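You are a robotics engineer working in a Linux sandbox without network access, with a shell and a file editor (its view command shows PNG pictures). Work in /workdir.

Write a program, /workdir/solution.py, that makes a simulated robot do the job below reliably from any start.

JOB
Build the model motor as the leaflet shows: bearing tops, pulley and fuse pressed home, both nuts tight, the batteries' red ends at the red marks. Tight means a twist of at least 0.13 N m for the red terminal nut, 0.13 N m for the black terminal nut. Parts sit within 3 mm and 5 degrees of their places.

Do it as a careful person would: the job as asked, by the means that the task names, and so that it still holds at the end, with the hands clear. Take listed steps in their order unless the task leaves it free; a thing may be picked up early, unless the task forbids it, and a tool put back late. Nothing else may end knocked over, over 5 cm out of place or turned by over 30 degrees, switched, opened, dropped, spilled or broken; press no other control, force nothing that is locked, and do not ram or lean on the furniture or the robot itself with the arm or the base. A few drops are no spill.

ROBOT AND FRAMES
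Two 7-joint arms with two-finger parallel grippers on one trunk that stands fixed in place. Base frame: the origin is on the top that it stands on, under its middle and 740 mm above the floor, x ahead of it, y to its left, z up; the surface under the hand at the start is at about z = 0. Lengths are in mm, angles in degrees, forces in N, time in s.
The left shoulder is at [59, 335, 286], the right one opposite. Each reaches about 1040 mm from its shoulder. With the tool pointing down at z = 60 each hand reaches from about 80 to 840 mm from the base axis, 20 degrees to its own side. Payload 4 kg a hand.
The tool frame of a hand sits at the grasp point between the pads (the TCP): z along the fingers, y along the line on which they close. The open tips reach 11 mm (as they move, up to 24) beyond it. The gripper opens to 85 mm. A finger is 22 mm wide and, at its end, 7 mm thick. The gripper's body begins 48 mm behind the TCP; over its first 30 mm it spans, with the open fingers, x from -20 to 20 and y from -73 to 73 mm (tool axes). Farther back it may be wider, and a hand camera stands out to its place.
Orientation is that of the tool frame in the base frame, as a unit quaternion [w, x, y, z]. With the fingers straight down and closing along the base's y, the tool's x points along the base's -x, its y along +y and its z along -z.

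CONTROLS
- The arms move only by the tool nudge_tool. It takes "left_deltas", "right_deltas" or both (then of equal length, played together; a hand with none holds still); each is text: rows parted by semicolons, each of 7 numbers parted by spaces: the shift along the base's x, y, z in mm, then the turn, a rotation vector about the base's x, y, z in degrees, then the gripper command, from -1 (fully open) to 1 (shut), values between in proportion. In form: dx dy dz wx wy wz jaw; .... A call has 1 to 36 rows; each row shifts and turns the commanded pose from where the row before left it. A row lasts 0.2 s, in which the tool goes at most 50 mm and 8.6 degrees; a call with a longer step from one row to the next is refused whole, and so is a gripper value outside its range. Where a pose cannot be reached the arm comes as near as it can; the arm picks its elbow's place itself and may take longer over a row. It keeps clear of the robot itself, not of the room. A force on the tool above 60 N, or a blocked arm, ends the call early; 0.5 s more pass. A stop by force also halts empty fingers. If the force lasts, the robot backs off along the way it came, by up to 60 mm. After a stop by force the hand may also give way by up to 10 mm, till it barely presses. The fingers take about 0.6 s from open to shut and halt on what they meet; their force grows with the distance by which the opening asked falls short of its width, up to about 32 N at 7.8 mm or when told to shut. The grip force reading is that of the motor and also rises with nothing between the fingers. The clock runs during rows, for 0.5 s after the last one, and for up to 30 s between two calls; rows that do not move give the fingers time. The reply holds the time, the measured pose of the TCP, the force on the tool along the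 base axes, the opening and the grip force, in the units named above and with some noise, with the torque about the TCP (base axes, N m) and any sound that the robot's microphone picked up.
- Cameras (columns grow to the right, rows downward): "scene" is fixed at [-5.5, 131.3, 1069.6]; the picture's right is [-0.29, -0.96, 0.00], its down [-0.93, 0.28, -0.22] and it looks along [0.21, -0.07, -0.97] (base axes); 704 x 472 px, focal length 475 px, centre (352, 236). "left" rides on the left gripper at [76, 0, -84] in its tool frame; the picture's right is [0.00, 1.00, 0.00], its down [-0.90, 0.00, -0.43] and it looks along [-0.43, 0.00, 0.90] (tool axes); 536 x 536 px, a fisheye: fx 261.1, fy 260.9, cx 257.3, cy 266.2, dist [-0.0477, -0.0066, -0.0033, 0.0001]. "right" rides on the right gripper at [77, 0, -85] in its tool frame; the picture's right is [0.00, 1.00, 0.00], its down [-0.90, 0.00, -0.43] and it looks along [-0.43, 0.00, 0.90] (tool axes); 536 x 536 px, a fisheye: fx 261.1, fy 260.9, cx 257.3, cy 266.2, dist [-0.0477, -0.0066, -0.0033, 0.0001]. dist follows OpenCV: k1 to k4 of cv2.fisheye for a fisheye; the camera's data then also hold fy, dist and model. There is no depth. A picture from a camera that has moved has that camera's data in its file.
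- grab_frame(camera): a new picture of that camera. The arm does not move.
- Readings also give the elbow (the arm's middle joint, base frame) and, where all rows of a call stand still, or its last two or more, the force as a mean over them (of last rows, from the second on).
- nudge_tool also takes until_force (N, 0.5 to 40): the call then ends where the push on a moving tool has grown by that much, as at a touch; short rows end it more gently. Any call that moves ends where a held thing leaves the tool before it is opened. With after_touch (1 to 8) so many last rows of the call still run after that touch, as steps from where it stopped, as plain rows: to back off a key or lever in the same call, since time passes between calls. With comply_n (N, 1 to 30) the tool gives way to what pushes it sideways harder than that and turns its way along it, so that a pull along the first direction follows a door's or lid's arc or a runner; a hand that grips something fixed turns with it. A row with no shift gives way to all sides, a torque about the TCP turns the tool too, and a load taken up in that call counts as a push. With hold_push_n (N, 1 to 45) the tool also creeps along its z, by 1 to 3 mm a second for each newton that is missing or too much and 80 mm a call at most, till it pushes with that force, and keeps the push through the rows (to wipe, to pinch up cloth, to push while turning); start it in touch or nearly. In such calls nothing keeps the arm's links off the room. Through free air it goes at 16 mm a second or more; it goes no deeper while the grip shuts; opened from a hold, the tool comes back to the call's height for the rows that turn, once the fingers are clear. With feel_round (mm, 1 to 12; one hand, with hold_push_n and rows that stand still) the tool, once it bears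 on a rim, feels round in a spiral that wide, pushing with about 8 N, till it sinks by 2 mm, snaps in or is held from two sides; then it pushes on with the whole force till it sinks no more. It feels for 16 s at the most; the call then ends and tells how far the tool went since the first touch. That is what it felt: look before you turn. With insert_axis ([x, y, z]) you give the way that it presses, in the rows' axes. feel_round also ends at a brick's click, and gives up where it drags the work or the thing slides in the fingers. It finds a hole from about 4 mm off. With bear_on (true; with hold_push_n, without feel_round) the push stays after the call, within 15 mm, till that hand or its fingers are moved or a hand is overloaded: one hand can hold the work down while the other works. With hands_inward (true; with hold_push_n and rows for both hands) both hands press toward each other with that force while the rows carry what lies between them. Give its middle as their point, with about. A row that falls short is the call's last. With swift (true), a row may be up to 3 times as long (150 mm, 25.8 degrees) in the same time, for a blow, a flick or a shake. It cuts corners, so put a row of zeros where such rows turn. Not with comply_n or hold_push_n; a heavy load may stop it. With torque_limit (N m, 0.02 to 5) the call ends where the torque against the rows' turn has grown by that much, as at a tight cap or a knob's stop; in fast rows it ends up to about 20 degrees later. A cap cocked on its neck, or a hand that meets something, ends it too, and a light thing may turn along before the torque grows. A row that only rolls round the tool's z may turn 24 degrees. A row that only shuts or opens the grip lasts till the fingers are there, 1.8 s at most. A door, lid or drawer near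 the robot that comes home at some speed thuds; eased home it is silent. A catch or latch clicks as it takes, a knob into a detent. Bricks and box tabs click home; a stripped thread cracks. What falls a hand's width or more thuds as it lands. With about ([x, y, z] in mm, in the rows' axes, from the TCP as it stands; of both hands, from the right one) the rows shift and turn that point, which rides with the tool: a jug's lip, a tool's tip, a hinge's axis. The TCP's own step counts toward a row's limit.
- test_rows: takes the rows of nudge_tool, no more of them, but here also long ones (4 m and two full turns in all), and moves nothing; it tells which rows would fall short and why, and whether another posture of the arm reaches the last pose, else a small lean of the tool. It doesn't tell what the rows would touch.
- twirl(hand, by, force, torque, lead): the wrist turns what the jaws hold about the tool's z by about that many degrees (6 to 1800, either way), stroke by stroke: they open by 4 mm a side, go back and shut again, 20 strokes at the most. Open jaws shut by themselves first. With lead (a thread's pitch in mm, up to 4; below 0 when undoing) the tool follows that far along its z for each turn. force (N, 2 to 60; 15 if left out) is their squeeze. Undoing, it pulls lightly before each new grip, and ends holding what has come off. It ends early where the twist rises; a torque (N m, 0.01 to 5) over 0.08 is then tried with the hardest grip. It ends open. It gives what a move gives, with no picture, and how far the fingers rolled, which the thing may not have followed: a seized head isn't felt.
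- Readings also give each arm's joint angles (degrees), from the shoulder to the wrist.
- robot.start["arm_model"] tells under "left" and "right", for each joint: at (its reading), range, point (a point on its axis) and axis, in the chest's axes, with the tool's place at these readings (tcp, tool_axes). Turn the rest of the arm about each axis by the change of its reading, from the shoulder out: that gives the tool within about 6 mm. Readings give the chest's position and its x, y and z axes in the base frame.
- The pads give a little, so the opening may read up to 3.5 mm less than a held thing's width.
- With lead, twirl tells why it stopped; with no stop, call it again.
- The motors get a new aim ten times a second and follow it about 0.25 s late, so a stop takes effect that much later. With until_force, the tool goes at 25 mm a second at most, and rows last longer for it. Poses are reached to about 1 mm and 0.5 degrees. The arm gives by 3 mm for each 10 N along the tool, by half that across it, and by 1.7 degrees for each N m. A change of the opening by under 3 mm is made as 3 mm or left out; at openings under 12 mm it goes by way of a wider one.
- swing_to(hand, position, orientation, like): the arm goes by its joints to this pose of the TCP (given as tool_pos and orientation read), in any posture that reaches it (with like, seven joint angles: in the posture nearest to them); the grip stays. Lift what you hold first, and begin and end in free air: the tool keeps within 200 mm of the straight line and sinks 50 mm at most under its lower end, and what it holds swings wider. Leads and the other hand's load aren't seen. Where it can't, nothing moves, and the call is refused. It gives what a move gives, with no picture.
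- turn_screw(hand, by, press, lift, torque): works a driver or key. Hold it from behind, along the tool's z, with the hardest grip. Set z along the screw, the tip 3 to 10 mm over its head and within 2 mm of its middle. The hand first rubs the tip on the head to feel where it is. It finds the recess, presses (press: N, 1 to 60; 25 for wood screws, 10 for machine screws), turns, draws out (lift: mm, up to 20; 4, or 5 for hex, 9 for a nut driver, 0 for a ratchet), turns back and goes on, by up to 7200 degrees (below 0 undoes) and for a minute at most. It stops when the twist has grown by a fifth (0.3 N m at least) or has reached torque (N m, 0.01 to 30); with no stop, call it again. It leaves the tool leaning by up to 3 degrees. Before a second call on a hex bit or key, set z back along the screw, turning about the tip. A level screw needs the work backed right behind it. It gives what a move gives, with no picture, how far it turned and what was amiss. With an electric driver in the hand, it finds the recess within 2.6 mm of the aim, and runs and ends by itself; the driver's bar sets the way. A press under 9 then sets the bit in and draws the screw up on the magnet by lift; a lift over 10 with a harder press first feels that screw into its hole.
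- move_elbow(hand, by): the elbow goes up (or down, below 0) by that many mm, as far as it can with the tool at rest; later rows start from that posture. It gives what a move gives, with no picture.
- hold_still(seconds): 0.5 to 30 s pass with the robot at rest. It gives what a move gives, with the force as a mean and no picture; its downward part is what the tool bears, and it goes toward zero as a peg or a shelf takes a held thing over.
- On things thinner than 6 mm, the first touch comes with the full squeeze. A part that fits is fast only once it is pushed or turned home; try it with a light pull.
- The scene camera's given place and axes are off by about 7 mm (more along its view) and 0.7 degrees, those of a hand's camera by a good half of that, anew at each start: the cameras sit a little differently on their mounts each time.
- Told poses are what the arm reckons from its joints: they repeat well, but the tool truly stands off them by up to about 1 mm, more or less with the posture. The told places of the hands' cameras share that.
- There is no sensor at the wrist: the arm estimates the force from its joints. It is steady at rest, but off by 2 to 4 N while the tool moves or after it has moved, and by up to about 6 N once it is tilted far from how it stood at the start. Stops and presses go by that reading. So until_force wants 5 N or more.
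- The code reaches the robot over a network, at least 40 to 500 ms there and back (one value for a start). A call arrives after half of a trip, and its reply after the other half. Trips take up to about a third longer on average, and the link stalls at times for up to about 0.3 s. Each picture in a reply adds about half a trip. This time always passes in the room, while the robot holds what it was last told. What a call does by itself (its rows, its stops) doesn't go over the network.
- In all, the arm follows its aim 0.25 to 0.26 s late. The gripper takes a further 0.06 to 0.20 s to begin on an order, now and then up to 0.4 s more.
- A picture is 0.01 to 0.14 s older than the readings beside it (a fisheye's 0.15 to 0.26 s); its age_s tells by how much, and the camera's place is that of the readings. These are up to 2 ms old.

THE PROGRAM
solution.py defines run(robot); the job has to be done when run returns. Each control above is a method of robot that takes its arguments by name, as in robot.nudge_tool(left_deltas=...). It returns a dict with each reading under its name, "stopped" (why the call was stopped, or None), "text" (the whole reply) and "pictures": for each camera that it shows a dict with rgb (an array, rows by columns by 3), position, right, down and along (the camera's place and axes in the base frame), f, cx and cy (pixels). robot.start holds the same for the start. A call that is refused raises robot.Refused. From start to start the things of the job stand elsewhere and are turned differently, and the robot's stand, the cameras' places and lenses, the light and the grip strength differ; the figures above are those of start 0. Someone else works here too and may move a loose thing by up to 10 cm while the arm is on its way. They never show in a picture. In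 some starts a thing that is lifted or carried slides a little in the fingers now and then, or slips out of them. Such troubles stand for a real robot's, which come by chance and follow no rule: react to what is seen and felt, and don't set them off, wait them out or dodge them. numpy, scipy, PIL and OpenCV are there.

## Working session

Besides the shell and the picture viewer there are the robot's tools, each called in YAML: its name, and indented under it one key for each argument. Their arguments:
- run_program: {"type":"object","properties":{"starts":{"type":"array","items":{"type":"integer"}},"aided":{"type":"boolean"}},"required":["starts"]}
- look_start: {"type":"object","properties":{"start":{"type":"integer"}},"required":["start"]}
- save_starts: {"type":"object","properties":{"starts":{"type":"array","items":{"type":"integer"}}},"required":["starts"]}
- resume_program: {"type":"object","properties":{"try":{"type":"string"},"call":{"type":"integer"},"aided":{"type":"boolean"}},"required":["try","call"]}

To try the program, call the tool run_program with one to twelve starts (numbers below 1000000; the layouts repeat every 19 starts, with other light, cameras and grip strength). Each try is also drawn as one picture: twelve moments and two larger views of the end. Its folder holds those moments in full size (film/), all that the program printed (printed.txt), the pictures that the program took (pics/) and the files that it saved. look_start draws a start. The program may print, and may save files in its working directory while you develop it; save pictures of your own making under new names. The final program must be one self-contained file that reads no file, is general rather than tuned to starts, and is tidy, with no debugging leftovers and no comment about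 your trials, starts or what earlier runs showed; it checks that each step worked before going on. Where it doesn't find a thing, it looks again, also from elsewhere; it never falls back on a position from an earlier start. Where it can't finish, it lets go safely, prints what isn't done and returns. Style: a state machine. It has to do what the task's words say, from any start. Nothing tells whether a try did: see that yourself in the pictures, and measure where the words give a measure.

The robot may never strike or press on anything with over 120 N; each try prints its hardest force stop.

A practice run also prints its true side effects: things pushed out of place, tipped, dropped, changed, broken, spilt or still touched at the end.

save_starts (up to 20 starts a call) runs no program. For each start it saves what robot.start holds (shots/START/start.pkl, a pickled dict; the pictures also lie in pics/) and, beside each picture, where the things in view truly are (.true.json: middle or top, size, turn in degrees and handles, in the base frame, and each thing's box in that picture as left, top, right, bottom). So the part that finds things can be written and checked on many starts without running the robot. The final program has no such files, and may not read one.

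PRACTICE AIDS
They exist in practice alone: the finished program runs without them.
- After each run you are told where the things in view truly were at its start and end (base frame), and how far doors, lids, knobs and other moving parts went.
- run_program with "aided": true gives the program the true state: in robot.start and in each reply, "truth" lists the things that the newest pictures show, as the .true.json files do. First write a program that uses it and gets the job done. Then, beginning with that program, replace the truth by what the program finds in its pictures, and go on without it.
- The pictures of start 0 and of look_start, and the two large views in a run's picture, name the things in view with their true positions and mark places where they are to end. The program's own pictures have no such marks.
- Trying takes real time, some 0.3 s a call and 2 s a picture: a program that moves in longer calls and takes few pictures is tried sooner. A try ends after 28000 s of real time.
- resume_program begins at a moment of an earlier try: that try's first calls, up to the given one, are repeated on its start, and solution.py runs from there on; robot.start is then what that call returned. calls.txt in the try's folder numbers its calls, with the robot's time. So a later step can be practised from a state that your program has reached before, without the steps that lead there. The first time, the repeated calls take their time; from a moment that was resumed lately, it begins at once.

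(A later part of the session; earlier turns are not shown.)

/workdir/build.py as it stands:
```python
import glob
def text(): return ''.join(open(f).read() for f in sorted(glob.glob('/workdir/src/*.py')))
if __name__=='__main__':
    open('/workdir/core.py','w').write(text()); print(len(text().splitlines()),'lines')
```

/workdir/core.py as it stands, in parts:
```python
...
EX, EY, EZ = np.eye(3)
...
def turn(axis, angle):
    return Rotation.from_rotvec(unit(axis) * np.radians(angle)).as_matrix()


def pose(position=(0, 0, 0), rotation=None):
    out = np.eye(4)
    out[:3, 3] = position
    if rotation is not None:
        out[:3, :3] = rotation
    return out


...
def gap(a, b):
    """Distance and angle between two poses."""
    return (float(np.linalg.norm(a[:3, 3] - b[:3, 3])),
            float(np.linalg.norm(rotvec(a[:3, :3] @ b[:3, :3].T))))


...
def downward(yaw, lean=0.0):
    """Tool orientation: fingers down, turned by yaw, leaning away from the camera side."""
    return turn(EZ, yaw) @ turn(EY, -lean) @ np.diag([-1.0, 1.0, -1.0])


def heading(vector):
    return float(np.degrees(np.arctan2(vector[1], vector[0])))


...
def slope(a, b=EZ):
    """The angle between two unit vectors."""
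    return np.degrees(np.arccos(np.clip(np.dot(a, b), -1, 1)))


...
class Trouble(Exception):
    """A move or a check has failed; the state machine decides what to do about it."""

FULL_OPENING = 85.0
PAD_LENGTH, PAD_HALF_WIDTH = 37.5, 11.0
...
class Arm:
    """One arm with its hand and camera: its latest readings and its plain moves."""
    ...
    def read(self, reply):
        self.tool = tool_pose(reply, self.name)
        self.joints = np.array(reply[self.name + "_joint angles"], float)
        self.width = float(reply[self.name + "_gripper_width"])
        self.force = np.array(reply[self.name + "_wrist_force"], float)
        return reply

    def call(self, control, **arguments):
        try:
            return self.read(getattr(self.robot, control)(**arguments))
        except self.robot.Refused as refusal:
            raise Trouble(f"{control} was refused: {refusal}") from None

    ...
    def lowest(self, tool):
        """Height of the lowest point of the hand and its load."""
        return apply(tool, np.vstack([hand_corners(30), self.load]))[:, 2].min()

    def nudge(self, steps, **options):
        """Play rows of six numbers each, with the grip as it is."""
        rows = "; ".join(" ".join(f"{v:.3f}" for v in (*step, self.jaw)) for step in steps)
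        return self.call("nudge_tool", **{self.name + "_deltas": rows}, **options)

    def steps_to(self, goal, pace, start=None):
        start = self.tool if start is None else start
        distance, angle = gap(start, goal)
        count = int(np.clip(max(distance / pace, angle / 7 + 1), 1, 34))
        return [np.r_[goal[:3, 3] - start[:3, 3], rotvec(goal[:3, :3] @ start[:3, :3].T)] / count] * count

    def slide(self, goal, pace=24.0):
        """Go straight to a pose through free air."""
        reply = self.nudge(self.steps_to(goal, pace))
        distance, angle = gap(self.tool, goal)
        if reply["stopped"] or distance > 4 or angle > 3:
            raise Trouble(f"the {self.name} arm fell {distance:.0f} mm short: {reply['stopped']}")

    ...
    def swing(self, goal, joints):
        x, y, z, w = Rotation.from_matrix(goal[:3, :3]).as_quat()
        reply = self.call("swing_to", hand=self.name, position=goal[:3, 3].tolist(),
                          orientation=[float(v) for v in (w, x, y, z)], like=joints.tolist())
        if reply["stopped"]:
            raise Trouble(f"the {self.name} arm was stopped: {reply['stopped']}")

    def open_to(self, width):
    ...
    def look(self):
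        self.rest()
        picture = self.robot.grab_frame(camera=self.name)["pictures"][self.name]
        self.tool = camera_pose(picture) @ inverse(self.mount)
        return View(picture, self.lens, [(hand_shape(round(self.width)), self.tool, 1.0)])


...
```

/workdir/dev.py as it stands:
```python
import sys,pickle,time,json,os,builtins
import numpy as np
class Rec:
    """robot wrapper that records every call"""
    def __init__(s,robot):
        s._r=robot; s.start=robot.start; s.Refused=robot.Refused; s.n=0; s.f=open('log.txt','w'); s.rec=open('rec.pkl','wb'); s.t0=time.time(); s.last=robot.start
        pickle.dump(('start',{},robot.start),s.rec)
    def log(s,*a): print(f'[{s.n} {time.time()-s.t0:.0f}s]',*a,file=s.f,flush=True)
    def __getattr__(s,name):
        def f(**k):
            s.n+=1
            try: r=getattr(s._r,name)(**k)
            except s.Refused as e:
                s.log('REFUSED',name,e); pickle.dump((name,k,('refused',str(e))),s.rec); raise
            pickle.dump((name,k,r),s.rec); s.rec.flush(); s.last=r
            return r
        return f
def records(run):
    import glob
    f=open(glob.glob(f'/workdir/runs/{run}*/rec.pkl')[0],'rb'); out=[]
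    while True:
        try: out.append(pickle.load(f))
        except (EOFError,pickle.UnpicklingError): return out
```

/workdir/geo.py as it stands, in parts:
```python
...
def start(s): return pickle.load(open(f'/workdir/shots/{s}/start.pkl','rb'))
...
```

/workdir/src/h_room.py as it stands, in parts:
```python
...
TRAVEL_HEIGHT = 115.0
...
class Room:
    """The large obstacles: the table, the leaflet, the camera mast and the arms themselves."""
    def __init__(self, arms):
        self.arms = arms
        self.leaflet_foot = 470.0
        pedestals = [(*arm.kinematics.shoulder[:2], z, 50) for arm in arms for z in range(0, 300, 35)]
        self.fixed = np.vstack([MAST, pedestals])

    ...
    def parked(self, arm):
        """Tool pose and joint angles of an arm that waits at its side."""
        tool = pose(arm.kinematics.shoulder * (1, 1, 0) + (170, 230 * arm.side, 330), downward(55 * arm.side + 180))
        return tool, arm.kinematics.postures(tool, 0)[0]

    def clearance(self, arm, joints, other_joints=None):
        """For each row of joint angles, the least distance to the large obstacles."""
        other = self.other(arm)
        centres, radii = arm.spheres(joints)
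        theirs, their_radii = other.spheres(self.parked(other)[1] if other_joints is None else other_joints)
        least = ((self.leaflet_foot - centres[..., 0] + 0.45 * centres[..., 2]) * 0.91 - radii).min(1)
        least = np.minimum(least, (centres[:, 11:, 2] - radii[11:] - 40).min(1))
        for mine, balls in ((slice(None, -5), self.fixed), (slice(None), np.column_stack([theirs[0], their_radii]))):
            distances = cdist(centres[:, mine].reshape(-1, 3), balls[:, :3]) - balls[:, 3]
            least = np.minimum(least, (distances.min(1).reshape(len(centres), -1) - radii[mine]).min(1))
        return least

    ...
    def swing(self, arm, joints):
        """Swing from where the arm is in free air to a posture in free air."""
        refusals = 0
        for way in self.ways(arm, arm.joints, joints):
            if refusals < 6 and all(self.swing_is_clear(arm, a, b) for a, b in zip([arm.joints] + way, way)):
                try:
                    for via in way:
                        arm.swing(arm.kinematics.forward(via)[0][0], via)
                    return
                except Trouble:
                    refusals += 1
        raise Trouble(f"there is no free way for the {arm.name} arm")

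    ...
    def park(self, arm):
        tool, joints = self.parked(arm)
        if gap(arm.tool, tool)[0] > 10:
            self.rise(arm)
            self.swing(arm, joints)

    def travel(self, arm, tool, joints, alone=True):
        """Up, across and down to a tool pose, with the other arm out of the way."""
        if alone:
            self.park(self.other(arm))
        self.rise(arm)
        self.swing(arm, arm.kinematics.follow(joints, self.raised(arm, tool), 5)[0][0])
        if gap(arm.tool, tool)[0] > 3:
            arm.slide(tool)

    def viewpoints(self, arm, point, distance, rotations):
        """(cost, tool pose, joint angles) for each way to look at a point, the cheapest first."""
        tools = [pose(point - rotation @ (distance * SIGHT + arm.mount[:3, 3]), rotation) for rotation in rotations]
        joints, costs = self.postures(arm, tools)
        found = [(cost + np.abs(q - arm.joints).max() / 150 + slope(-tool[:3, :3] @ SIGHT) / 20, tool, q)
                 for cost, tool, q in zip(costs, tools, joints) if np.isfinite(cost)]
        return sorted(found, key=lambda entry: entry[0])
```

View /workdir/tmp/a.jpg

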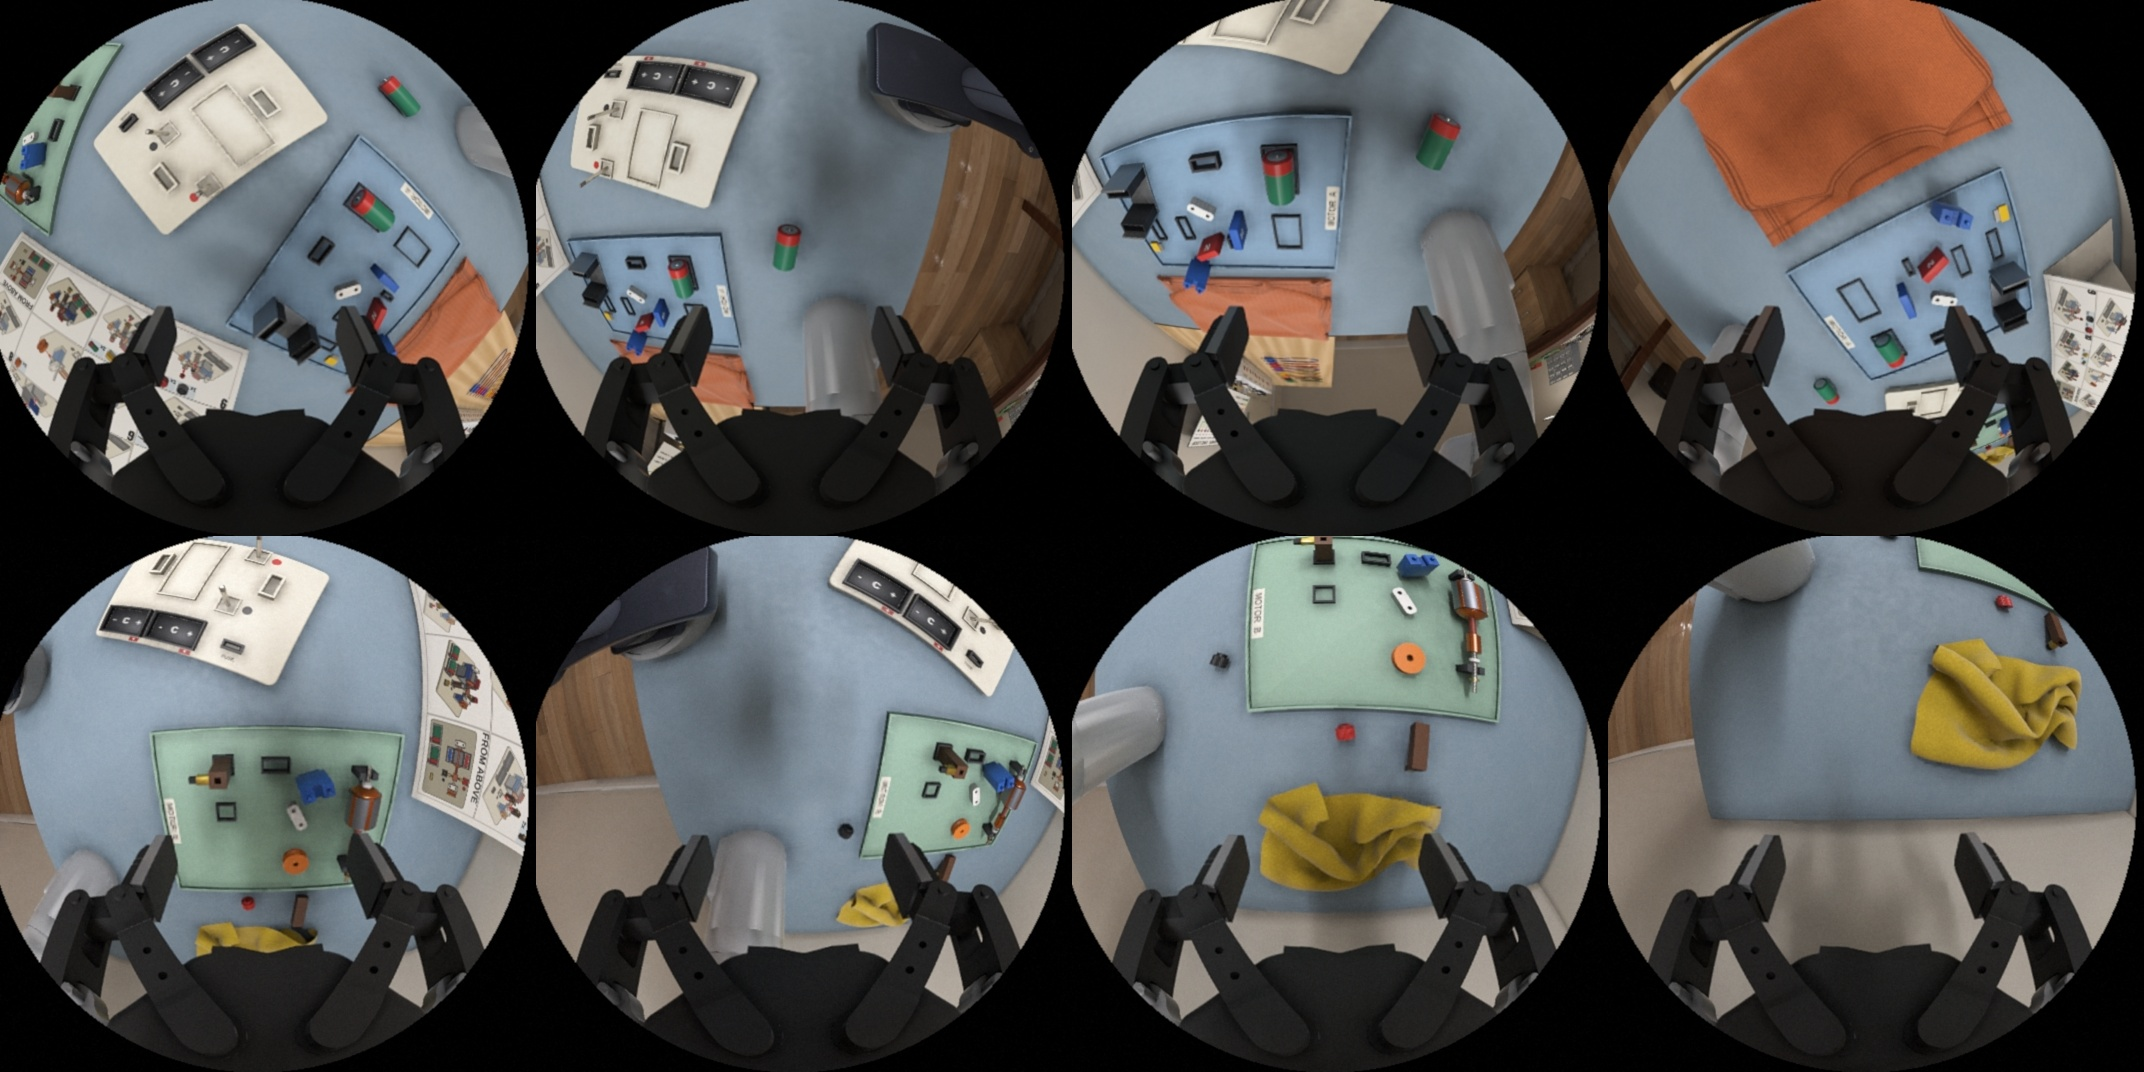

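```bash
cd /workdir; python3 - <<'E'
s=open('src/g_arm.py').read()
s=s.replace('''FULL_OPENING = 85.0''','''class Refusal(Trouble):
    """The robot would not make a move, and nothing has moved."""


FULL_OPENING = 85.0''')
s=s.replace('raise Trouble(f"{control} was refused','raise Refusal(f"{control} was refused')
s=s.replace('''        reply = self.nudge(self.steps_to(goal, pace))
        distance, angle = gap(self.tool, goal)
''','''        self.check_arrival(self.nudge(self.steps_to(goal, pace)), goal)

    def check_arrival(self, reply, goal):
        distance, angle = gap(self.tool, goal)
''')
s=s.replace('''        if reply["stopped"]:
            raise Trouble(f"the {self.name} arm was stopped: {reply['stopped']}")
''','''        self.check_arrival(reply, goal)
''')
open('src/g_arm.py','w').write(s)
s=open('src/h_room.py').read()
s=s.replace("                except Trouble:\n                    refusals","                except Refusal:\n                    refusals")
s=s.replace("        self.leaflet_foot = 470.0\n","        self.leaflet_foot = 470.0\n        self.sides = [-580.0, 580.0]\n")
s=s.replace('''        tool = pose(arm.kinematics.shoulder * (1, 1, 0) + (170, 230 * arm.side, 330), downward(55 * arm.side + 180))
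''','''        out = min(abs(self.sides[int(arm.side > 0)]) - 100, 600) - abs(arm.kinematics.shoulder[1])
        place = arm.kinematics.shoulder * (1, 1, 0) + (np.sqrt(300 ** 2 - out ** 2), out * arm.side, 330)
        tool = pose(place, downward(180))
''')
s=s.replace('''        least = np.minimum(least, (centres[:, 11:, 2] - radii[11:] - 40).min(1))
''','''        beside = np.minimum(centres[..., 1] - self.sides[0], self.sides[1] - centres[..., 1]) - radii
        least = np.minimum(least, np.minimum(beside.min(1), (centres[:, 11:, 2] - radii[11:] - 40).min(1)))
''')
s=s.replace("        if gap(arm.tool, tool)[0] > 3:\n            arm.slide(tool)","        if arm.lowest(tool) < TRAVEL_HEIGHT - 2:\n            arm.slide(tool)")
open('src/h_room.py','w').write(s)
E
python3 build.py; cat > solution.py <<'E'
import sys; sys.path.insert(0,'/workdir')
from core import *
from dev import Rec
def run(robot):
    r=Rec(robot); arms=[Arm(r,'left'),Arm(r,'right')]; room=Room(arms)
    rots=[downward(y,l) for y in range(0,360,30) for l in (0,12,30)]
    def truth(n):
        for t in (robot.start['truth'],r.last.get('truth',[])):
            for o in t:
                if o['name']==n: return o
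    b=truth('motor base')['centre']
    for a,pts in zip(arms,([(330,130),(120,150),(310,370)],[(330,-130),(120,-150),(300,-370),(150,-520),(330,-600)])):
        for p in pts:
            if p[1]<-500:
                room.sides[0]=arma[1]-460
                if p[1]<room.sides[0]+200: continue
            for c,T,q in room.viewpoints(a,np.array([*p,0.]),270,rots)[:3]:
                try: room.travel(a,T,q); a.look(); r.log('survey',a.name,p,'ok',round(c,2)); break
                except Trouble as e: r.log('trouble',e)
            if truth('wound armature'): arma=truth('wound armature')['centre']
        opts=room.viewpoints(a,np.array([b[0],b[1],14.]),185,[downward(y,l)@turn(EX,k) for y in range(0,360,30) for l,k in ((0,0),(12,0),(35,0),(10,25),(10,-25))]); used=[]
        for i in range(5):
            def merit(o):
                if not used: return -o[0]
                return min(min(gap(o[1],u)[1] for u in used),70)/12+min(min(slope(o[1][:3,2],u[:3,2]) for u in used),25)/10-o[0]*0.7
            c,T,q=max(opts,key=merit); used.append(T)
            try: room.travel(a,T,q); a.look(); r.log('calib',a.name,round(c,2),round(heading(T[:3,1])),np.round(T[:3,2],2))
            except Trouble as e: r.log('trouble',e)
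    room.park(arms[1]); r.grab_frame(camera='scene')
E
```

```text
1076 lines
```

run_program:
  starts: [19,20,21,22,23,24,26,27,29,30,31,32]
  aided: true

```text
start 19: the program crashed; ended at 127 s after 74 calls; force stops 0; side effects: none; picture: runs/010_start19/film.png
truly, at the start (base frame, mm): motor base middle [277.0, 32.0, 34.0], turned -24.0 degrees; steel yoke middle [440.0, 236.0, 28.0], turned 170.0 degrees; red magnet middle [365.0, 331.0, 20.0], turned -158.0 degrees; blue magnet middle [319.0, 303.0, 20.0], turned -94.0 degrees; bearing post middle [404.0, 378.0, 31.0], turned 50.0 degrees; bearing post middle [384.0, -174.0, 31.0], turned 109.0 degrees; wound armature middle [443.0, -232.0, 29.0], turned -98.0 degrees; brush holder middle [283.0, -160.0, 29.0], turned -90.0 degrees; brush holder middle [388.0, -380.0, 9.0], turned -9.0 degrees; fat green battery middle [127.0, 194.0, 13.0], turned -99.0 degrees; fat green battery middle [264.0, 236.0, 18.0], turned -92.0 degrees; bearing top middle [359.0, 275.0, 11.0], turned 49.0 degrees; bearing top middle [372.0, -219.0, 11.0], turned -152.0 degrees; orange pulley middle [375.0, -285.0, 12.0], turned -90.0 degrees; red terminal nut middle [313.0, -364.0, 9.0], turned 10.0 degrees; black terminal nut middle [186.0, -280.0, 9.0], turned -27.0 degrees
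truly, at the end (base frame, mm): motor base middle [277.0, 32.0, 34.0], turned -24.0 degrees; steel yoke middle [440.0, 236.0, 28.0], turned 170.0 degrees; red magnet middle [365.0, 331.0, 20.0], turned -158.0 degrees; blue magnet middle [319.0, 303.0, 20.0], turned -94.0 degrees; bearing post middle [404.0, 378.0, 31.0], turned 50.0 degrees; bearing post middle [384.0, -174.0, 31.0], turned 109.0 degrees; wound armature middle [443.0, -232.0, 29.0], turned -98.0 degrees; brush holder middle [283.0, -160.0, 29.0], turned -90.0 degrees; brush holder middle [388.0, -380.0, 9.0], turned -9.0 degrees; fat green battery middle [127.0, 194.0, 13.0], turned -99.0 degrees; fat green battery middle [264.0, 236.0, 18.0], turned -92.0 degrees; bearing top middle [359.0, 275.0, 11.0], turned 49.0 degrees; bearing top middle [372.0, -219.0, 11.0], turned -152.0 degrees; orange pulley middle [375.0, -285.0, 12.0], turned -90.0 degrees; red terminal nut middle [313.0, -364.0, 9.0], turned 10.0 degrees; black terminal nut middle [186.0, -280.0, 9.0], turned -27.0 degrees
Traceback (most recent call last):
  File "solution.py", line 29, in run
    room.park(arms[1]); r.grab_frame(camera='scene')
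    ~~~~~~~~~^^^^^^^^^
  File "/workdir/core.py", line 1059, in park
    self.swing(arm, joints)
    ~~~~~~~~~~^^^^^^^^^^^^^
  File "/workdir/core.py", line 1045, in swing
    arm.swing(arm.kinematics.forward(via)[0][0], via)
    ~~~~~~~~~^^^^^^^^^^^^^^^^^^^^^^^^^^^^^^^^^^^^^^^^
  File "/workdir/core.py", line 912, in swing
    self.check_arrival(reply, goal)
    ~~~~~~~~~~~~~~~~~~^^^^^^^^^^^^^
  File "/workdir/core.py", line 902, in check_arrival
    raise Trouble(f"the {self.name} arm fell {distance:.0f} mm short: {reply['stopped']}")
core.Trouble: the right arm fell 30 mm short: None

start 20: the program crashed; ended at 145 s after 74 calls; force stops 0; side effects: none; picture: runs/010_start20/film.png
truly, at the start (base frame, mm): motor base middle [270.0, 41.0, 34.0], turned 167.0 degrees; steel yoke middle [434.0, 219.0, 28.0], turned -90.0 degrees; red magnet middle [305.0, 206.0, 20.0], turned -69.0 degrees; blue magnet middle [389.0, 372.0, 20.0], turned -5.0 degrees; bearing post middle [478.0, 273.0, 31.0], turned 84.0 degrees; bearing post middle [392.0, -223.0, 31.0], turned -109.0 degrees; wound armature middle [443.0, -232.0, 29.0], turned -97.0 degrees; brush holder middle [283.0, -160.0, 29.0], turned -90.0 degrees; brush holder middle [290.0, -329.0, 29.0], turned -18.0 degrees; fat green battery middle [83.0, 217.0, 13.0], turned 107.0 degrees; fat green battery middle [148.0, 254.0, 13.0], turned -8.0 degrees; bearing top middle [339.0, 263.0, 11.0], turned 150.0 degrees; bearing top middle [394.0, -169.0, 11.0], turned -85.0 degrees; orange pulley middle [389.0, -318.0, 12.0], turned 75.0 degrees; red terminal nut middle [310.0, -275.0, 12.0], turned -90.0 degrees; black terminal nut middle [239.0, -246.0, 12.0], turned 160.0 degrees
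truly, at the end (base frame, mm): motor base middle [270.0, 41.0, 34.0], turned 167.0 degrees; steel yoke middle [434.0, 219.0, 28.0], turned -90.0 degrees; red magnet middle [305.0, 206.0, 20.0], turned -69.0 degrees; blue magnet middle [389.0, 372.0, 20.0], turned -5.0 degrees; bearing post middle [478.0, 273.0, 31.0], turned 84.0 degrees; bearing post middle [392.0, -223.0, 31.0], turned -109.0 degrees; wound armature middle [443.0, -232.0, 29.0], turned -97.0 degrees; brush holder middle [283.0, -160.0, 29.0], turned -90.0 degrees; brush holder middle [290.0, -329.0, 29.0], turned -18.0 degrees; fat green battery middle [83.0, 217.0, 13.0], turned 107.0 degrees; fat green battery middle [148.0, 254.0, 13.0], turned -8.0 degrees; bearing top middle [339.0, 263.0, 11.0], turned 150.0 degrees; bearing top middle [394.0, -169.0, 11.0], turned -85.0 degrees; orange pulley middle [389.0, -318.0, 12.0], turned 75.0 degrees; red terminal nut middle [310.0, -275.0, 12.0], turned -90.0 degrees; black terminal nut middle [239.0, -246.0, 12.0], turned 160.0 degrees
Traceback (most recent call last):
  File "solution.py", line 29, in run
    room.park(arms[1]); r.grab_frame(camera='scene')
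    ~~~~~~~~~^^^^^^^^^
  File "/workdir/core.py", line 1059, in park
    self.swing(arm, joints)
    ~~~~~~~~~~^^^^^^^^^^^^^
  File "/workdir/core.py", line 1045, in swing
    arm.swing(arm.kinematics.forward(via)[0][0], via)
    ~~~~~~~~~^^^^^^^^^^^^^^^^^^^^^^^^^^^^^^^^^^^^^^^^
  File "/workdir/core.py", line 912, in swing
    self.check_arrival(reply, goal)
    ~~~~~~~~~~~~~~~~~~^^^^^^^^^^^^^
  File "/workdir/core.py", line 902, in check_arrival
    raise Trouble(f"the {self.name} arm fell {distance:.0f} mm short: {reply['stopped']}")
core.Trouble: the right arm fell 32 mm short: None

start 21: the program crashed; ended at 149 s after 73 calls; force stops 0; side effects: none; picture: runs/010_start21/film.png
truly, at the start (base frame, mm): motor base middle [209.0, 58.0, 34.0], turned -13.0 degrees; steel yoke middle [383.0, 278.0, 28.0], turned -90.0 degrees; red magnet middle [446.0, 462.0, 15.0], turned 175.0 degrees; blue magnet middle [270.0, 270.0, 20.0], turned 62.0 degrees; bearing post middle [357.0, 431.0, 31.0], turned 90.0 degrees; bearing post middle [329.0, -141.0, 31.0], turned 89.0 degrees; wound armature middle [393.0, -182.0, 29.0], turned -97.0 degrees; brush holder middle [233.0, -110.0, 29.0], turned -90.0 degrees; brush holder middle [233.0, -165.0, 29.0], turned -90.0 degrees; fat green battery middle [225.0, 375.0, 18.0], turned -90.0 degrees; fat green battery middle [68.0, 239.0, 13.0], turned 158.0 degrees; bearing top middle [301.0, 353.0, 11.0], turned -48.0 degrees; bearing top middle [281.0, -190.0, 11.0], turned 79.0 degrees; orange pulley middle [307.0, -252.0, 12.0], turned 21.0 degrees; red terminal nut middle [257.0, -301.0, 7.0], turned 93.0 degrees; black terminal nut middle [45.0, -228.0, 7.0], turned -8.0 degrees
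truly, at the end (base frame, mm): motor base middle [209.0, 58.0, 34.0], turned -13.0 degrees; steel yoke middle [383.0, 278.0, 28.0], turned -90.0 degrees; red magnet middle [446.0, 462.0, 15.0], turned 175.0 degrees; blue magnet middle [270.0, 270.0, 20.0], turned 62.0 degrees; bearing post middle [357.0, 431.0, 31.0], turned 90.0 degrees; bearing post middle [329.0, -141.0, 31.0], turned 89.0 degrees; wound armature middle [393.0, -182.0, 29.0], turned -97.0 degrees; brush holder middle [233.0, -110.0, 29.0], turned -90.0 degrees; brush holder middle [233.0, -165.0, 29.0], turned -90.0 degrees; fat green battery middle [225.0, 375.0, 18.0], turned -90.0 degrees; fat green battery middle [68.0, 239.0, 13.0], turned 158.0 degrees; bearing top middle [301.0, 353.0, 11.0], turned -48.0 degrees; bearing top middle [281.0, -190.0, 11.0], turned 79.0 degrees; orange pulley middle [307.0, -252.0, 12.0], turned 21.0 degrees; red terminal nut middle [257.0, -301.0, 7.0], turned 93.0 degrees; black terminal nut middle [45.0, -228.0, 7.0], turned -8.0 degrees
Traceback (most recent call last):
  File "solution.py", line 29, in run
    room.park(arms[1]); r.grab_frame(camera='scene')
    ~~~~~~~~~^^^^^^^^^
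  File "/workdir/core.py", line 1059, in park
    self.swing(arm, joints)
    ~~~~~~~~~~^^^^^^^^^^^^^
  File "/workdir/core.py", line 1045, in swing
    arm.swing(arm.kinematics.forward(via)[0][0], via)
    ~~~~~~~~~^^^^^^^^^^^^^^^^^^^^^^^^^^^^^^^^^^^^^^^^
  File "/workdir/core.py", line 912, in swing
    self.check_arrival(reply, goal)
    ~~~~~~~~~~~~~~~~~~^^^^^^^^^^^^^
  File "/workdir/core.py", line 902, in check_arrival
    raise Trouble(f"the {self.name} arm fell {distance:.0f} mm short: {reply['stopped']}")
core.Trouble: the right arm fell 28 mm short: None

start 22: the program ran to its end; ended at 152 s after 84 calls; force stops 0; side effects: none; picture: runs/010_start22/film.png
truly, at the start (base frame, mm): motor base middle [336.0, -259.0, 34.0], turned -10.0 degrees; steel yoke middle [433.0, -72.0, 28.0], turned -90.0 degrees; red magnet middle [462.0, -14.0, 20.0], turned 11.0 degrees; blue magnet middle [471.0, 77.0, 20.0], turned -151.0 degrees; bearing post middle [292.0, -8.0, 31.0], turned -81.0 degrees; bearing post middle [385.0, -396.0, 26.0], turned -67.0 degrees; wound armature middle [443.0, -532.0, 29.0], turned -97.0 degrees; brush holder middle [283.0, -460.0, 29.0], turned -90.0 degrees; brush holder middle [283.0, -515.0, 29.0], turned -90.0 degrees; fat green battery middle [127.0, -105.0, 13.0], turned -71.0 degrees; fat green battery middle [275.0, -62.0, 18.0], turned -90.0 degrees; bearing top middle [314.0, -64.0, 11.0], turned 19.0 degrees; bearing top middle [374.0, -540.0, 11.0], turned -134.0 degrees; orange pulley middle [363.0, -617.0, 12.0], turned -23.0 degrees; red terminal nut middle [310.0, -575.0, 12.0], turned -90.0 degrees; black terminal nut middle [91.0, -570.0, 7.0], turned -168.0 degrees
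truly, at the end (base frame, mm): motor base middle [336.0, -259.0, 34.0], turned -10.0 degrees; steel yoke middle [433.0, -72.0, 28.0], turned -90.0 degrees; red magnet middle [462.0, -14.0, 20.0], turned 11.0 degrees; blue magnet middle [471.0, 77.0, 20.0], turned -151.0 degrees; bearing post middle [292.0, -8.0, 31.0], turned -81.0 degrees; bearing post middle [385.0, -396.0, 26.0], turned -67.0 degrees; wound armature middle [443.0, -532.0, 29.0], turned -97.0 degrees; brush holder middle [283.0, -460.0, 29.0], turned -90.0 degrees; brush holder middle [283.0, -515.0, 29.0], turned -90.0 degrees; fat green battery middle [127.0, -105.0, 13.0], turned -71.0 degrees; fat green battery middle [275.0, -62.0, 18.0], turned -90.0 degrees; bearing top middle [314.0, -64.0, 11.0], turned 19.0 degrees; bearing top middle [374.0, -540.0, 11.0], turned -134.0 degrees; orange pulley middle [363.0, -617.0, 12.0], turned -23.0 degrees; red terminal nut middle [310.0, -575.0, 12.0], turned -90.0 degrees; black terminal nut middle [91.0, -570.0, 7.0], turned -168.0 degrees

start 23: the program ran to its end; ended at 152 s after 77 calls; force stops 0; side effects: none; picture: runs/010_start23/film.png
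truly, at the start (base frame, mm): motor base middle [217.0, -11.0, 34.0], turned -175.0 degrees; steel yoke middle [383.0, 178.0, 28.0], turned -90.0 degrees; red magnet middle [263.0, 271.0, 20.0], turned 87.0 degrees; blue magnet middle [302.0, 329.0, 20.0], turned -121.0 degrees; bearing post middle [297.0, 170.0, 32.0], turned -90.0 degrees; bearing post middle [344.0, -274.0, 31.0], turned -167.0 degrees; wound armature middle [393.0, -282.0, 29.0], turned -98.0 degrees; brush holder middle [395.0, -159.0, 24.0], turned -99.0 degrees; brush holder middle [249.0, -396.0, 24.0], turned 128.0 degrees; fat green battery middle [99.0, 184.0, 13.0], turned 68.0 degrees; fat green battery middle [184.0, 266.0, 18.0], turned 72.0 degrees; bearing top middle [300.0, 251.0, 11.0], turned 71.0 degrees; bearing top middle [300.0, -247.0, 11.0], turned 138.0 degrees; orange pulley middle [308.0, -370.0, 12.0], turned 99.0 degrees; red terminal nut middle [260.0, -325.0, 12.0], turned -90.0 degrees; black terminal nut middle [143.0, -333.0, 9.0], turned 90.0 degrees
truly, at the end (base frame, mm): motor base middle [217.0, -11.0, 34.0], turned -175.0 degrees; steel yoke middle [383.0, 178.0, 28.0], turned -90.0 degrees; red magnet middle [263.0, 271.0, 20.0], turned 87.0 degrees; blue magnet middle [302.0, 329.0, 20.0], turned -121.0 degrees; bearing post middle [297.0, 170.0, 32.0], turned -90.0 degrees; bearing post middle [344.0, -274.0, 31.0], turned -167.0 degrees; wound armature middle [393.0, -282.0, 29.0], turned -98.0 degrees; brush holder middle [395.0, -159.0, 24.0], turned -99.0 degrees; brush holder middle [249.0, -396.0, 24.0], turned 128.0 degrees; fat green battery middle [99.0, 184.0, 13.0], turned 68.0 degrees; fat green battery middle [184.0, 266.0, 18.0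], turned 72.0 degrees; bearing top middle [300.0, 251.0, 11.0], turned 71.0 degrees; bearing top middle [300.0, -247.0, 11.0], turned 138.0 degrees; orange pulley middle [308.0, -370.0, 12.0], turned 99.0 degrees; red terminal nut middle [260.0, -325.0, 12.0], turned -90.0 degrees; black terminal nut middle [143.0, -333.0, 9.0], turned 90.0 degrees

start 24: the program crashed; ended at 144 s after 74 calls; force stops 0; side effects: none; picture: runs/010_start24/film.png
truly, at the start (base frame, mm): motor base middle [282.0, 55.0, 34.0], turned -178.0 degrees; steel yoke middle [433.0, 228.0, 28.0], turned -90.0 degrees; red magnet middle [443.0, 168.0, 15.0], turned 170.0 degrees; blue magnet middle [330.0, 300.0, 20.0], turned -6.0 degrees; bearing post middle [404.0, 280.0, 31.0], turned 25.0 degrees; bearing post middle [303.0, -93.0, 26.0], turned 51.0 degrees; wound armature middle [443.0, -232.0, 29.0], turned -97.0 degrees; brush holder middle [283.0, -160.0, 29.0], turned -90.0 degrees; brush holder middle [283.0, -215.0, 29.0], turned -90.0 degrees; fat green battery middle [243.0, 374.0, 18.0], turned 145.0 degrees; fat green battery middle [242.0, 211.0, 18.0], turned -62.0 degrees; bearing top middle [313.0, 227.0, 11.0], turned 15.0 degrees; bearing top middle [356.0, -201.0, 11.0], turned -37.0 degrees; orange pulley middle [375.0, -319.0, 12.0], turned -36.0 degrees; red terminal nut middle [310.0, -275.0, 12.0], turned -90.0 degrees; black terminal nut middle [104.0, -261.0, 7.0], turned 40.0 degrees
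truly, at the end (base frame, mm): motor base middle [282.0, 55.0, 34.0], turned -178.0 degrees; steel yoke middle [433.0, 228.0, 28.0], turned -90.0 degrees; red magnet middle [443.0, 168.0, 15.0], turned 170.0 degrees; blue magnet middle [330.0, 300.0, 20.0], turned -6.0 degrees; bearing post middle [404.0, 280.0, 31.0], turned 25.0 degrees; bearing post middle [303.0, -93.0, 26.0], turned 51.0 degrees; wound armature middle [443.0, -232.0, 29.0], turned -97.0 degrees; brush holder middle [283.0, -160.0, 29.0], turned -90.0 degrees; brush holder middle [283.0, -215.0, 29.0], turned -90.0 degrees; fat green battery middle [243.0, 374.0, 18.0], turned 145.0 degrees; fat green battery middle [242.0, 211.0, 18.0], turned -62.0 degrees; bearing top middle [313.0, 227.0, 11.0], turned 15.0 degrees; bearing top middle [356.0, -201.0, 11.0], turned -37.0 degrees; orange pulley middle [375.0, -319.0, 12.0], turned -36.0 degrees; red terminal nut middle [310.0, -275.0, 12.0], turned -90.0 degrees; black terminal nut middle [104.0, -261.0, 7.0], turned 40.0 degrees
Traceback (most recent call last):
  File "solution.py", line 29, in run
    room.park(arms[1]); r.grab_frame(camera='scene')
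    ~~~~~~~~~^^^^^^^^^
  File "/workdir/core.py", line 1059, in park
    self.swing(arm, joints)
    ~~~~~~~~~~^^^^^^^^^^^^^
  File "/workdir/core.py", line 1045, in swing
    arm.swing(arm.kinematics.forward(via)[0][0], via)
    ~~~~~~~~~^^^^^^^^^^^^^^^^^^^^^^^^^^^^^^^^^^^^^^^^
  File "/workdir/core.py", line 912, in swing
    self.check_arrival(reply, goal)
    ~~~~~~~~~~~~~~~~~~^^^^^^^^^^^^^
  File "/workdir/core.py", line 902, in check_arrival
    raise Trouble(f"the {self.name} arm fell {distance:.0f} mm short: {reply['stopped']}")
core.Trouble: the right arm fell 32 mm short: None

start 26: the program ran to its end; ended at 168 s after 78 calls; force stops 0; side effects: none; picture: runs/010_start26/film.png
truly, at the start (base frame, mm): motor base middle [283.0, -94.0, 34.0], turned 173.0 degrees; steel yoke middle [395.0, 142.0, 28.0], turned 172.0 degrees; red magnet middle [333.0, 286.0, 20.0], turned -1.0 degrees; blue magnet middle [335.0, 249.0, 20.0], turned -124.0 degrees; bearing post middle [440.0, 234.0, 31.0], turned 151.0 degrees; bearing post middle [384.0, -329.0, 31.0], turned 97.0 degrees; wound armature middle [443.0, -332.0, 29.0], turned -95.0 degrees; brush holder middle [284.0, -260.0, 29.0], turned -90.0 degrees; brush holder middle [284.0, -315.0, 29.0], turned -90.0 degrees; fat green battery middle [244.0, 274.0, 18.0], turned 91.0 degrees; fat green battery middle [235.0, 136.0, 18.0], turned -107.0 degrees; bearing top middle [327.0, 148.0, 11.0], turned -3.0 degrees; bearing top middle [398.0, -267.0, 11.0], turned 17.0 degrees; orange pulley middle [352.0, -396.0, 12.0], turned 9.0 degrees; red terminal nut middle [299.0, -372.0, 12.0], turned 24.0 degrees; black terminal nut middle [226.0, -332.0, 13.0], turned -90.0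 degrees
truly, at the end (base frame, mm): motor base middle [283.0, -94.0, 34.0], turned 173.0 degrees; steel yoke middle [395.0, 142.0, 28.0], turned 172.0 degrees; red magnet middle [333.0, 286.0, 20.0], turned -1.0 degrees; blue magnet middle [335.0, 249.0, 20.0], turned -124.0 degrees; bearing post middle [440.0, 234.0, 31.0], turned 151.0 degrees; bearing post middle [384.0, -329.0, 31.0], turned 97.0 degrees; wound armature middle [443.0, -332.0, 29.0], turned -95.0 degrees; brush holder middle [284.0, -260.0, 29.0], turned -90.0 degrees; brush holder middle [284.0, -315.0, 29.0], turned -90.0 degrees; fat green battery middle [244.0, 274.0, 18.0], turned 91.0 degrees; fat green battery middle [235.0, 136.0, 18.0], turned -107.0 degrees; bearing top middle [327.0, 148.0, 11.0], turned -3.0 degrees; bearing top middle [398.0, -267.0, 11.0], turned 17.0 degrees; orange pulley middle [352.0, -396.0, 12.0], turned 9.0 degrees; red terminal nut middle [299.0, -372.0, 12.0], turned 24.0 degrees; black terminal nut middle [226.0, -332.0, 13.0], turned -90.0 degrees

start 27: the program ran to its end; ended at 153 s after 82 calls; force stops 0; side effects: none; picture: runs/010_start27/film.png
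truly, at the start (base frame, mm): motor base middle [302.0, -133.0, 34.0], turned -11.0 degrees; steel yoke middle [433.0, 78.0, 28.0], turned -90.0 degrees; red magnet middle [431.0, 154.0, 20.0], turned 44.0 degrees; blue magnet middle [380.0, 212.0, 20.0], turned 110.0 degrees; bearing post middle [310.0, 17.0, 27.0], turned 112.0 degrees; bearing post middle [339.0, -246.0, 12.0], turned -127.0 degrees; wound armature middle [443.0, -382.0, 29.0], turned -97.0 degrees; brush holder middle [284.0, -310.0, 29.0], turned -90.0 degrees; brush holder middle [308.0, -447.0, 29.0], turned 72.0 degrees; fat green battery middle [275.0, 175.0, 18.0], turned -90.0 degrees; fat green battery middle [100.0, 77.0, 13.0], turned -163.0 degrees; bearing top middle [369.0, 162.0, 11.0], turned -4.0 degrees; bearing top middle [381.0, -336.0, 11.0], turned 67.0 degrees; orange pulley middle [375.0, -435.0, 12.0], turned -90.0 degrees; red terminal nut middle [288.0, -405.0, 12.0], turned 11.0 degrees; black terminal nut middle [244.0, -467.0, 12.0], turned -160.0 degrees
truly, at the end (base frame, mm): motor base middle [302.0, -133.0, 34.0], turned -11.0 degrees; steel yoke middle [433.0, 78.0, 28.0], turned -90.0 degrees; red magnet middle [431.0, 154.0, 20.0], turned 44.0 degrees; blue magnet middle [380.0, 212.0, 20.0], turned 110.0 degrees; bearing post middle [310.0, 17.0, 27.0], turned 112.0 degrees; bearing post middle [339.0, -246.0, 12.0], turned -127.0 degrees; wound armature middle [443.0, -382.0, 29.0], turned -97.0 degrees; brush holder middle [284.0, -310.0, 29.0], turned -90.0 degrees; brush holder middle [308.0, -447.0, 29.0], turned 72.0 degrees; fat green battery middle [275.0, 175.0, 18.0], turned -90.0 degrees; fat green battery middle [100.0, 77.0, 13.0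], turned -163.0 degrees; bearing top middle [369.0, 162.0, 11.0], turned -4.0 degrees; bearing top middle [381.0, -336.0, 11.0], turned 67.0 degrees; orange pulley middle [375.0, -435.0, 12.0], turned -90.0 degrees; red terminal nut middle [288.0, -405.0, 12.0], turned 11.0 degrees; black terminal nut middle [244.0, -467.0, 12.0], turned -160.0 degrees

start 29: the program crashed; ended at 152 s after 74 calls; force stops 0; side effects: none; picture: runs/010_start29/film.png
truly, at the start (base frame, mm): motor base middle [333.0, 44.0, 34.0], turned -99.0 degrees; steel yoke middle [435.0, 218.0, 28.0], turned 96.0 degrees; red magnet middle [338.0, 250.0, 20.0], turned 71.0 degrees; blue magnet middle [314.0, 293.0, 20.0], turned 153.0 degrees; bearing post middle [486.0, 342.0, 31.0], turned -3.0 degrees; bearing post middle [315.0, -105.0, 26.0], turned -103.0 degrees; wound armature middle [443.0, -232.0, 29.0], turned -96.0 degrees; brush holder middle [283.0, -160.0, 29.0], turned -90.0 degrees; brush holder middle [283.0, -215.0, 29.0], turned -90.0 degrees; fat green battery middle [157.0, 209.0, 13.0], turned 38.0 degrees; fat green battery middle [275.0, 238.0, 18.0], turned -90.0 degrees; bearing top middle [361.0, 305.0, 11.0], turned -96.0 degrees; bearing top middle [347.0, -212.0, 11.0], turned -90.0 degrees; orange pulley middle [383.0, -317.0, 12.0], turned -68.0 degrees; red terminal nut middle [328.0, -265.0, 12.0], turned -170.0 degrees; black terminal nut middle [230.0, -304.0, 12.0], turned -134.0 degrees
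truly, at the end (base frame, mm): motor base middle [333.0, 44.0, 34.0], turned -99.0 degrees; steel yoke middle [435.0, 218.0, 28.0], turned 96.0 degrees; red magnet middle [338.0, 250.0, 20.0], turned 71.0 degrees; blue magnet middle [314.0, 293.0, 20.0], turned 153.0 degrees; bearing post middle [486.0, 342.0, 31.0], turned -3.0 degrees; bearing post middle [315.0, -105.0, 26.0], turned -103.0 degrees; wound armature middle [443.0, -232.0, 29.0], turned -96.0 degrees; brush holder middle [283.0, -160.0, 29.0], turned -90.0 degrees; brush holder middle [283.0, -215.0, 29.0], turned -90.0 degrees; fat green battery middle [157.0, 209.0, 13.0], turned 38.0 degrees; fat green battery middle [275.0, 238.0, 18.0], turned -90.0 degrees; bearing top middle [361.0, 305.0, 11.0], turned -96.0 degrees; bearing top middle [347.0, -212.0, 11.0], turned -90.0 degrees; orange pulley middle [383.0, -317.0, 12.0], turned -68.0 degrees; red terminal nut middle [328.0, -265.0, 12.0], turned -170.0 degrees; black terminal nut middle [230.0, -304.0, 12.0], turned -134.0 degrees
Traceback (most recent call last):
  File "solution.py", line 29, in run
    room.park(arms[1]); r.grab_frame(camera='scene')
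    ~~~~~~~~~^^^^^^^^^
  File "/workdir/core.py", line 1059, in park
    self.swing(arm, joints)
    ~~~~~~~~~~^^^^^^^^^^^^^
  File "/workdir/core.py", line 1045, in swing
    arm.swing(arm.kinematics.forward(via)[0][0], via)
    ~~~~~~~~~^^^^^^^^^^^^^^^^^^^^^^^^^^^^^^^^^^^^^^^^
  File "/workdir/core.py", line 912, in swing
    self.check_arrival(reply, goal)
    ~~~~~~~~~~~~~~~~~~^^^^^^^^^^^^^
  File "/workdir/core.py", line 902, in check_arrival
    raise Trouble(f"the {self.name} arm fell {distance:.0f} mm short: {reply['stopped']}")
core.Trouble: the right arm fell 30 mm short: None

start 30: the program ran to its end; ended at 142 s after 78 calls; force stops 0; side effects: none; picture: runs/010_start30/film.png
truly, at the start (base frame, mm): motor base middle [222.0, -18.0, 34.0], turned -62.0 degrees; steel yoke middle [376.0, 190.0, 28.0], turned -89.0 degrees; red magnet middle [321.0, 324.0, 20.0], turned -93.0 degrees; blue magnet middle [319.0, 201.0, 20.0], turned -89.0 degrees; bearing post middle [456.0, 244.0, 26.0], turned -177.0 degrees; bearing post middle [344.0, -255.0, 31.0], turned 25.0 degrees; wound armature middle [393.0, -282.0, 29.0], turned -97.0 degrees; brush holder middle [233.0, -210.0, 29.0], turned -90.0 degrees; brush holder middle [234.0, -265.0, 29.0], turned -90.0 degrees; fat green battery middle [204.0, 334.0, 18.0], turned -141.0 degrees; fat green battery middle [100.0, 237.0, 13.0], turned -71.0 degrees; bearing top middle [296.0, 259.0, 11.0], turned -179.0 degrees; bearing top middle [276.0, -307.0, 11.0], turned -11.0 degrees; orange pulley middle [325.0, -323.0, 12.0], turned -44.0 degrees; red terminal nut middle [257.0, -356.0, 12.0], turned -1.0 degrees; black terminal nut middle [232.0, -400.0, 9.0], turned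 12.0 degrees
truly, at the end (base frame, mm): motor base middle [222.0, -18.0, 34.0], turned -62.0 degrees; steel yoke middle [376.0, 190.0, 28.0], turned -89.0 degrees; red magnet middle [321.0, 324.0, 20.0], turned -93.0 degrees; blue magnet middle [319.0, 201.0, 20.0], turned -89.0 degrees; bearing post middle [456.0, 244.0, 26.0], turned -177.0 degrees; bearing post middle [344.0, -255.0, 31.0], turned 25.0 degrees; wound armature middle [393.0, -282.0, 29.0], turned -97.0 degrees; brush holder middle [233.0, -210.0, 29.0], turned -90.0 degrees; brush holder middle [234.0, -265.0, 29.0], turned -90.0 degrees; fat green battery middle [204.0, 334.0, 18.0], turned -141.0 degrees; fat green battery middle [100.0, 237.0, 13.0], turned -71.0 degrees; bearing top middle [296.0, 259.0, 11.0], turned -179.0 degrees; bearing top middle [276.0, -307.0, 11.0], turned -11.0 degrees; orange pulley middle [325.0, -323.0, 12.0], turned -44.0 degrees; red terminal nut middle [257.0, -356.0, 12.0], turned -1.0 degrees; black terminal nut middle [232.0, -400.0, 9.0], turned 12.0 degrees

start 31: the program crashed; ended at 171 s after 74 calls; force stops 0; side effects: none; picture: runs/010_start31/film.png
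truly, at the start (base frame, mm): motor base middle [281.0, 60.0, 34.0], turned 14.0 degrees; steel yoke middle [444.0, 279.0, 28.0], turned -3.0 degrees; red magnet middle [397.0, 429.0, 20.0], turned 64.0 degrees; blue magnet middle [313.0, 278.0, 20.0], turned -39.0 degrees; bearing post middle [382.0, 291.0, 31.0], turned -36.0 degrees; bearing post middle [390.0, -113.0, 31.0], turned 8.0 degrees; wound armature middle [443.0, -182.0, 29.0], turned -96.0 degrees; brush holder middle [446.0, -51.0, 8.0], turned -125.0 degrees; brush holder middle [283.0, -165.0, 29.0], turned -90.0 degrees; fat green battery middle [246.0, 360.0, 18.0], turned -92.0 degrees; fat green battery middle [153.0, 425.0, 13.0], turned 113.0 degrees; bearing top middle [318.0, 372.0, 11.0], turned 179.0 degrees; bearing top middle [374.0, -174.0, 11.0], turned -93.0 degrees; orange pulley middle [361.0, -269.0, 12.0], turned -106.0 degrees; red terminal nut middle [310.0, -225.0, 12.0], turned -90.0 degrees; black terminal nut middle [168.0, -197.0, 7.0], turned 69.0 degrees
truly, at the end (base frame, mm): motor base middle [281.0, 60.0, 34.0], turned 14.0 degrees; steel yoke middle [444.0, 279.0, 28.0], turned -3.0 degrees; red magnet middle [397.0, 429.0, 20.0], turned 64.0 degrees; blue magnet middle [313.0, 278.0, 20.0], turned -39.0 degrees; bearing post middle [382.0, 291.0, 31.0], turned -36.0 degrees; bearing post middle [390.0, -113.0, 31.0], turned 8.0 degrees; wound armature middle [443.0, -182.0, 29.0], turned -96.0 degrees; brush holder middle [446.0, -51.0, 8.0], turned -125.0 degrees; brush holder middle [283.0, -165.0, 29.0], turned -90.0 degrees; fat green battery middle [246.0, 360.0, 18.0], turned -92.0 degrees; fat green battery middle [153.0, 425.0, 13.0], turned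 113.0 degrees; bearing top middle [318.0, 372.0, 11.0], turned 179.0 degrees; bearing top middle [374.0, -174.0, 11.0], turned -93.0 degrees; orange pulley middle [361.0, -269.0, 12.0], turned -106.0 degrees; red terminal nut middle [310.0, -225.0, 12.0], turned -90.0 degrees; black terminal nut middle [168.0, -197.0, 7.0], turned 69.0 degrees
Traceback (most recent call last):
  File "solution.py", line 29, in run
    room.park(arms[1]); r.grab_frame(camera='scene')
    ~~~~~~~~~^^^^^^^^^
  File "/workdir/core.py", line 1059, in park
    self.swing(arm, joints)
    ~~~~~~~~~~^^^^^^^^^^^^^
  File "/workdir/core.py", line 1045, in swing
    arm.swing(arm.kinematics.forward(via)[0][0], via)
    ~~~~~~~~~^^^^^^^^^^^^^^^^^^^^^^^^^^^^^^^^^^^^^^^^
  File "/workdir/core.py", line 912, in swing
    self.check_arrival(reply, goal)
    ~~~~~~~~~~~~~~~~~~^^^^^^^^^^^^^
  File "/workdir/core.py", line 902, in check_arrival
    raise Trouble(f"the {self.name} arm fell {distance:.0f} mm short: {reply['stopped']}")
core.Trouble: the right arm fell 27 mm short: None

start 32: the program ran to its end; ended at 149 s after 78 calls; force stops 0; side effects: none; picture: runs/010_start32/film.png
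truly, at the start (base frame, mm): motor base middle [283.0, -87.0, 34.0], turned -88.0 degrees; steel yoke middle [433.0, 128.0, 28.0], turned -90.0 degrees; red magnet middle [324.0, 259.0, 20.0], turned 100.0 degrees; blue magnet middle [342.0, 208.0, 20.0], turned -14.0 degrees; bearing post middle [416.0, 181.0, 31.0], turned -166.0 degrees; bearing post middle [393.0, -344.0, 31.0], turned -65.0 degrees; wound armature middle [443.0, -332.0, 29.0], turned -137.0 degrees; brush holder middle [284.0, -260.0, 29.0], turned -90.0 degrees; brush holder middle [284.0, -315.0, 29.0], turned -90.0 degrees; fat green battery middle [53.0, 240.0, 13.0], turned 157.0 degrees; fat green battery middle [275.0, 138.0, 18.0], turned -90.0 degrees; bearing top middle [312.0, 159.0, 11.0], turned 3.0 degrees; bearing top middle [347.0, -312.0, 11.0], turned -90.0 degrees; orange pulley middle [348.0, -388.0, 12.0], turned -99.0 degrees; red terminal nut middle [323.0, -522.0, 9.0], turned -89.0 degrees; black terminal nut middle [204.0, -450.0, 7.0], turned 158.0 degrees
truly, at the end (base frame, mm): motor base middle [283.0, -87.0, 34.0], turned -88.0 degrees; steel yoke middle [433.0, 128.0, 28.0], turned -90.0 degrees; red magnet middle [324.0, 259.0, 20.0], turned 100.0 degrees; blue magnet middle [342.0, 208.0, 20.0], turned -14.0 degrees; bearing post middle [416.0, 181.0, 31.0], turned -166.0 degrees; bearing post middle [393.0, -344.0, 31.0], turned -65.0 degrees; wound armature middle [443.0, -332.0, 29.0], turned -137.0 degrees; brush holder middle [284.0, -260.0, 29.0], turned -90.0 degrees; brush holder middle [284.0, -315.0, 29.0], turned -90.0 degrees; fat green battery middle [53.0, 240.0, 13.0], turned 157.0 degrees; fat green battery middle [275.0, 138.0,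 18.0], turned -90.0 degrees; bearing top middle [312.0, 159.0, 11.0], turned 3.0 degrees; bearing top middle [347.0, -312.0, 11.0], turned -90.0 degrees; orange pulley middle [348.0, -388.0, 12.0], turned -99.0 degrees; red terminal nut middle [323.0, -522.0, 9.0], turned -89.0 degrees; black terminal nut middle [204.0, -450.0, 7.0], turned 158.0 degrees
```

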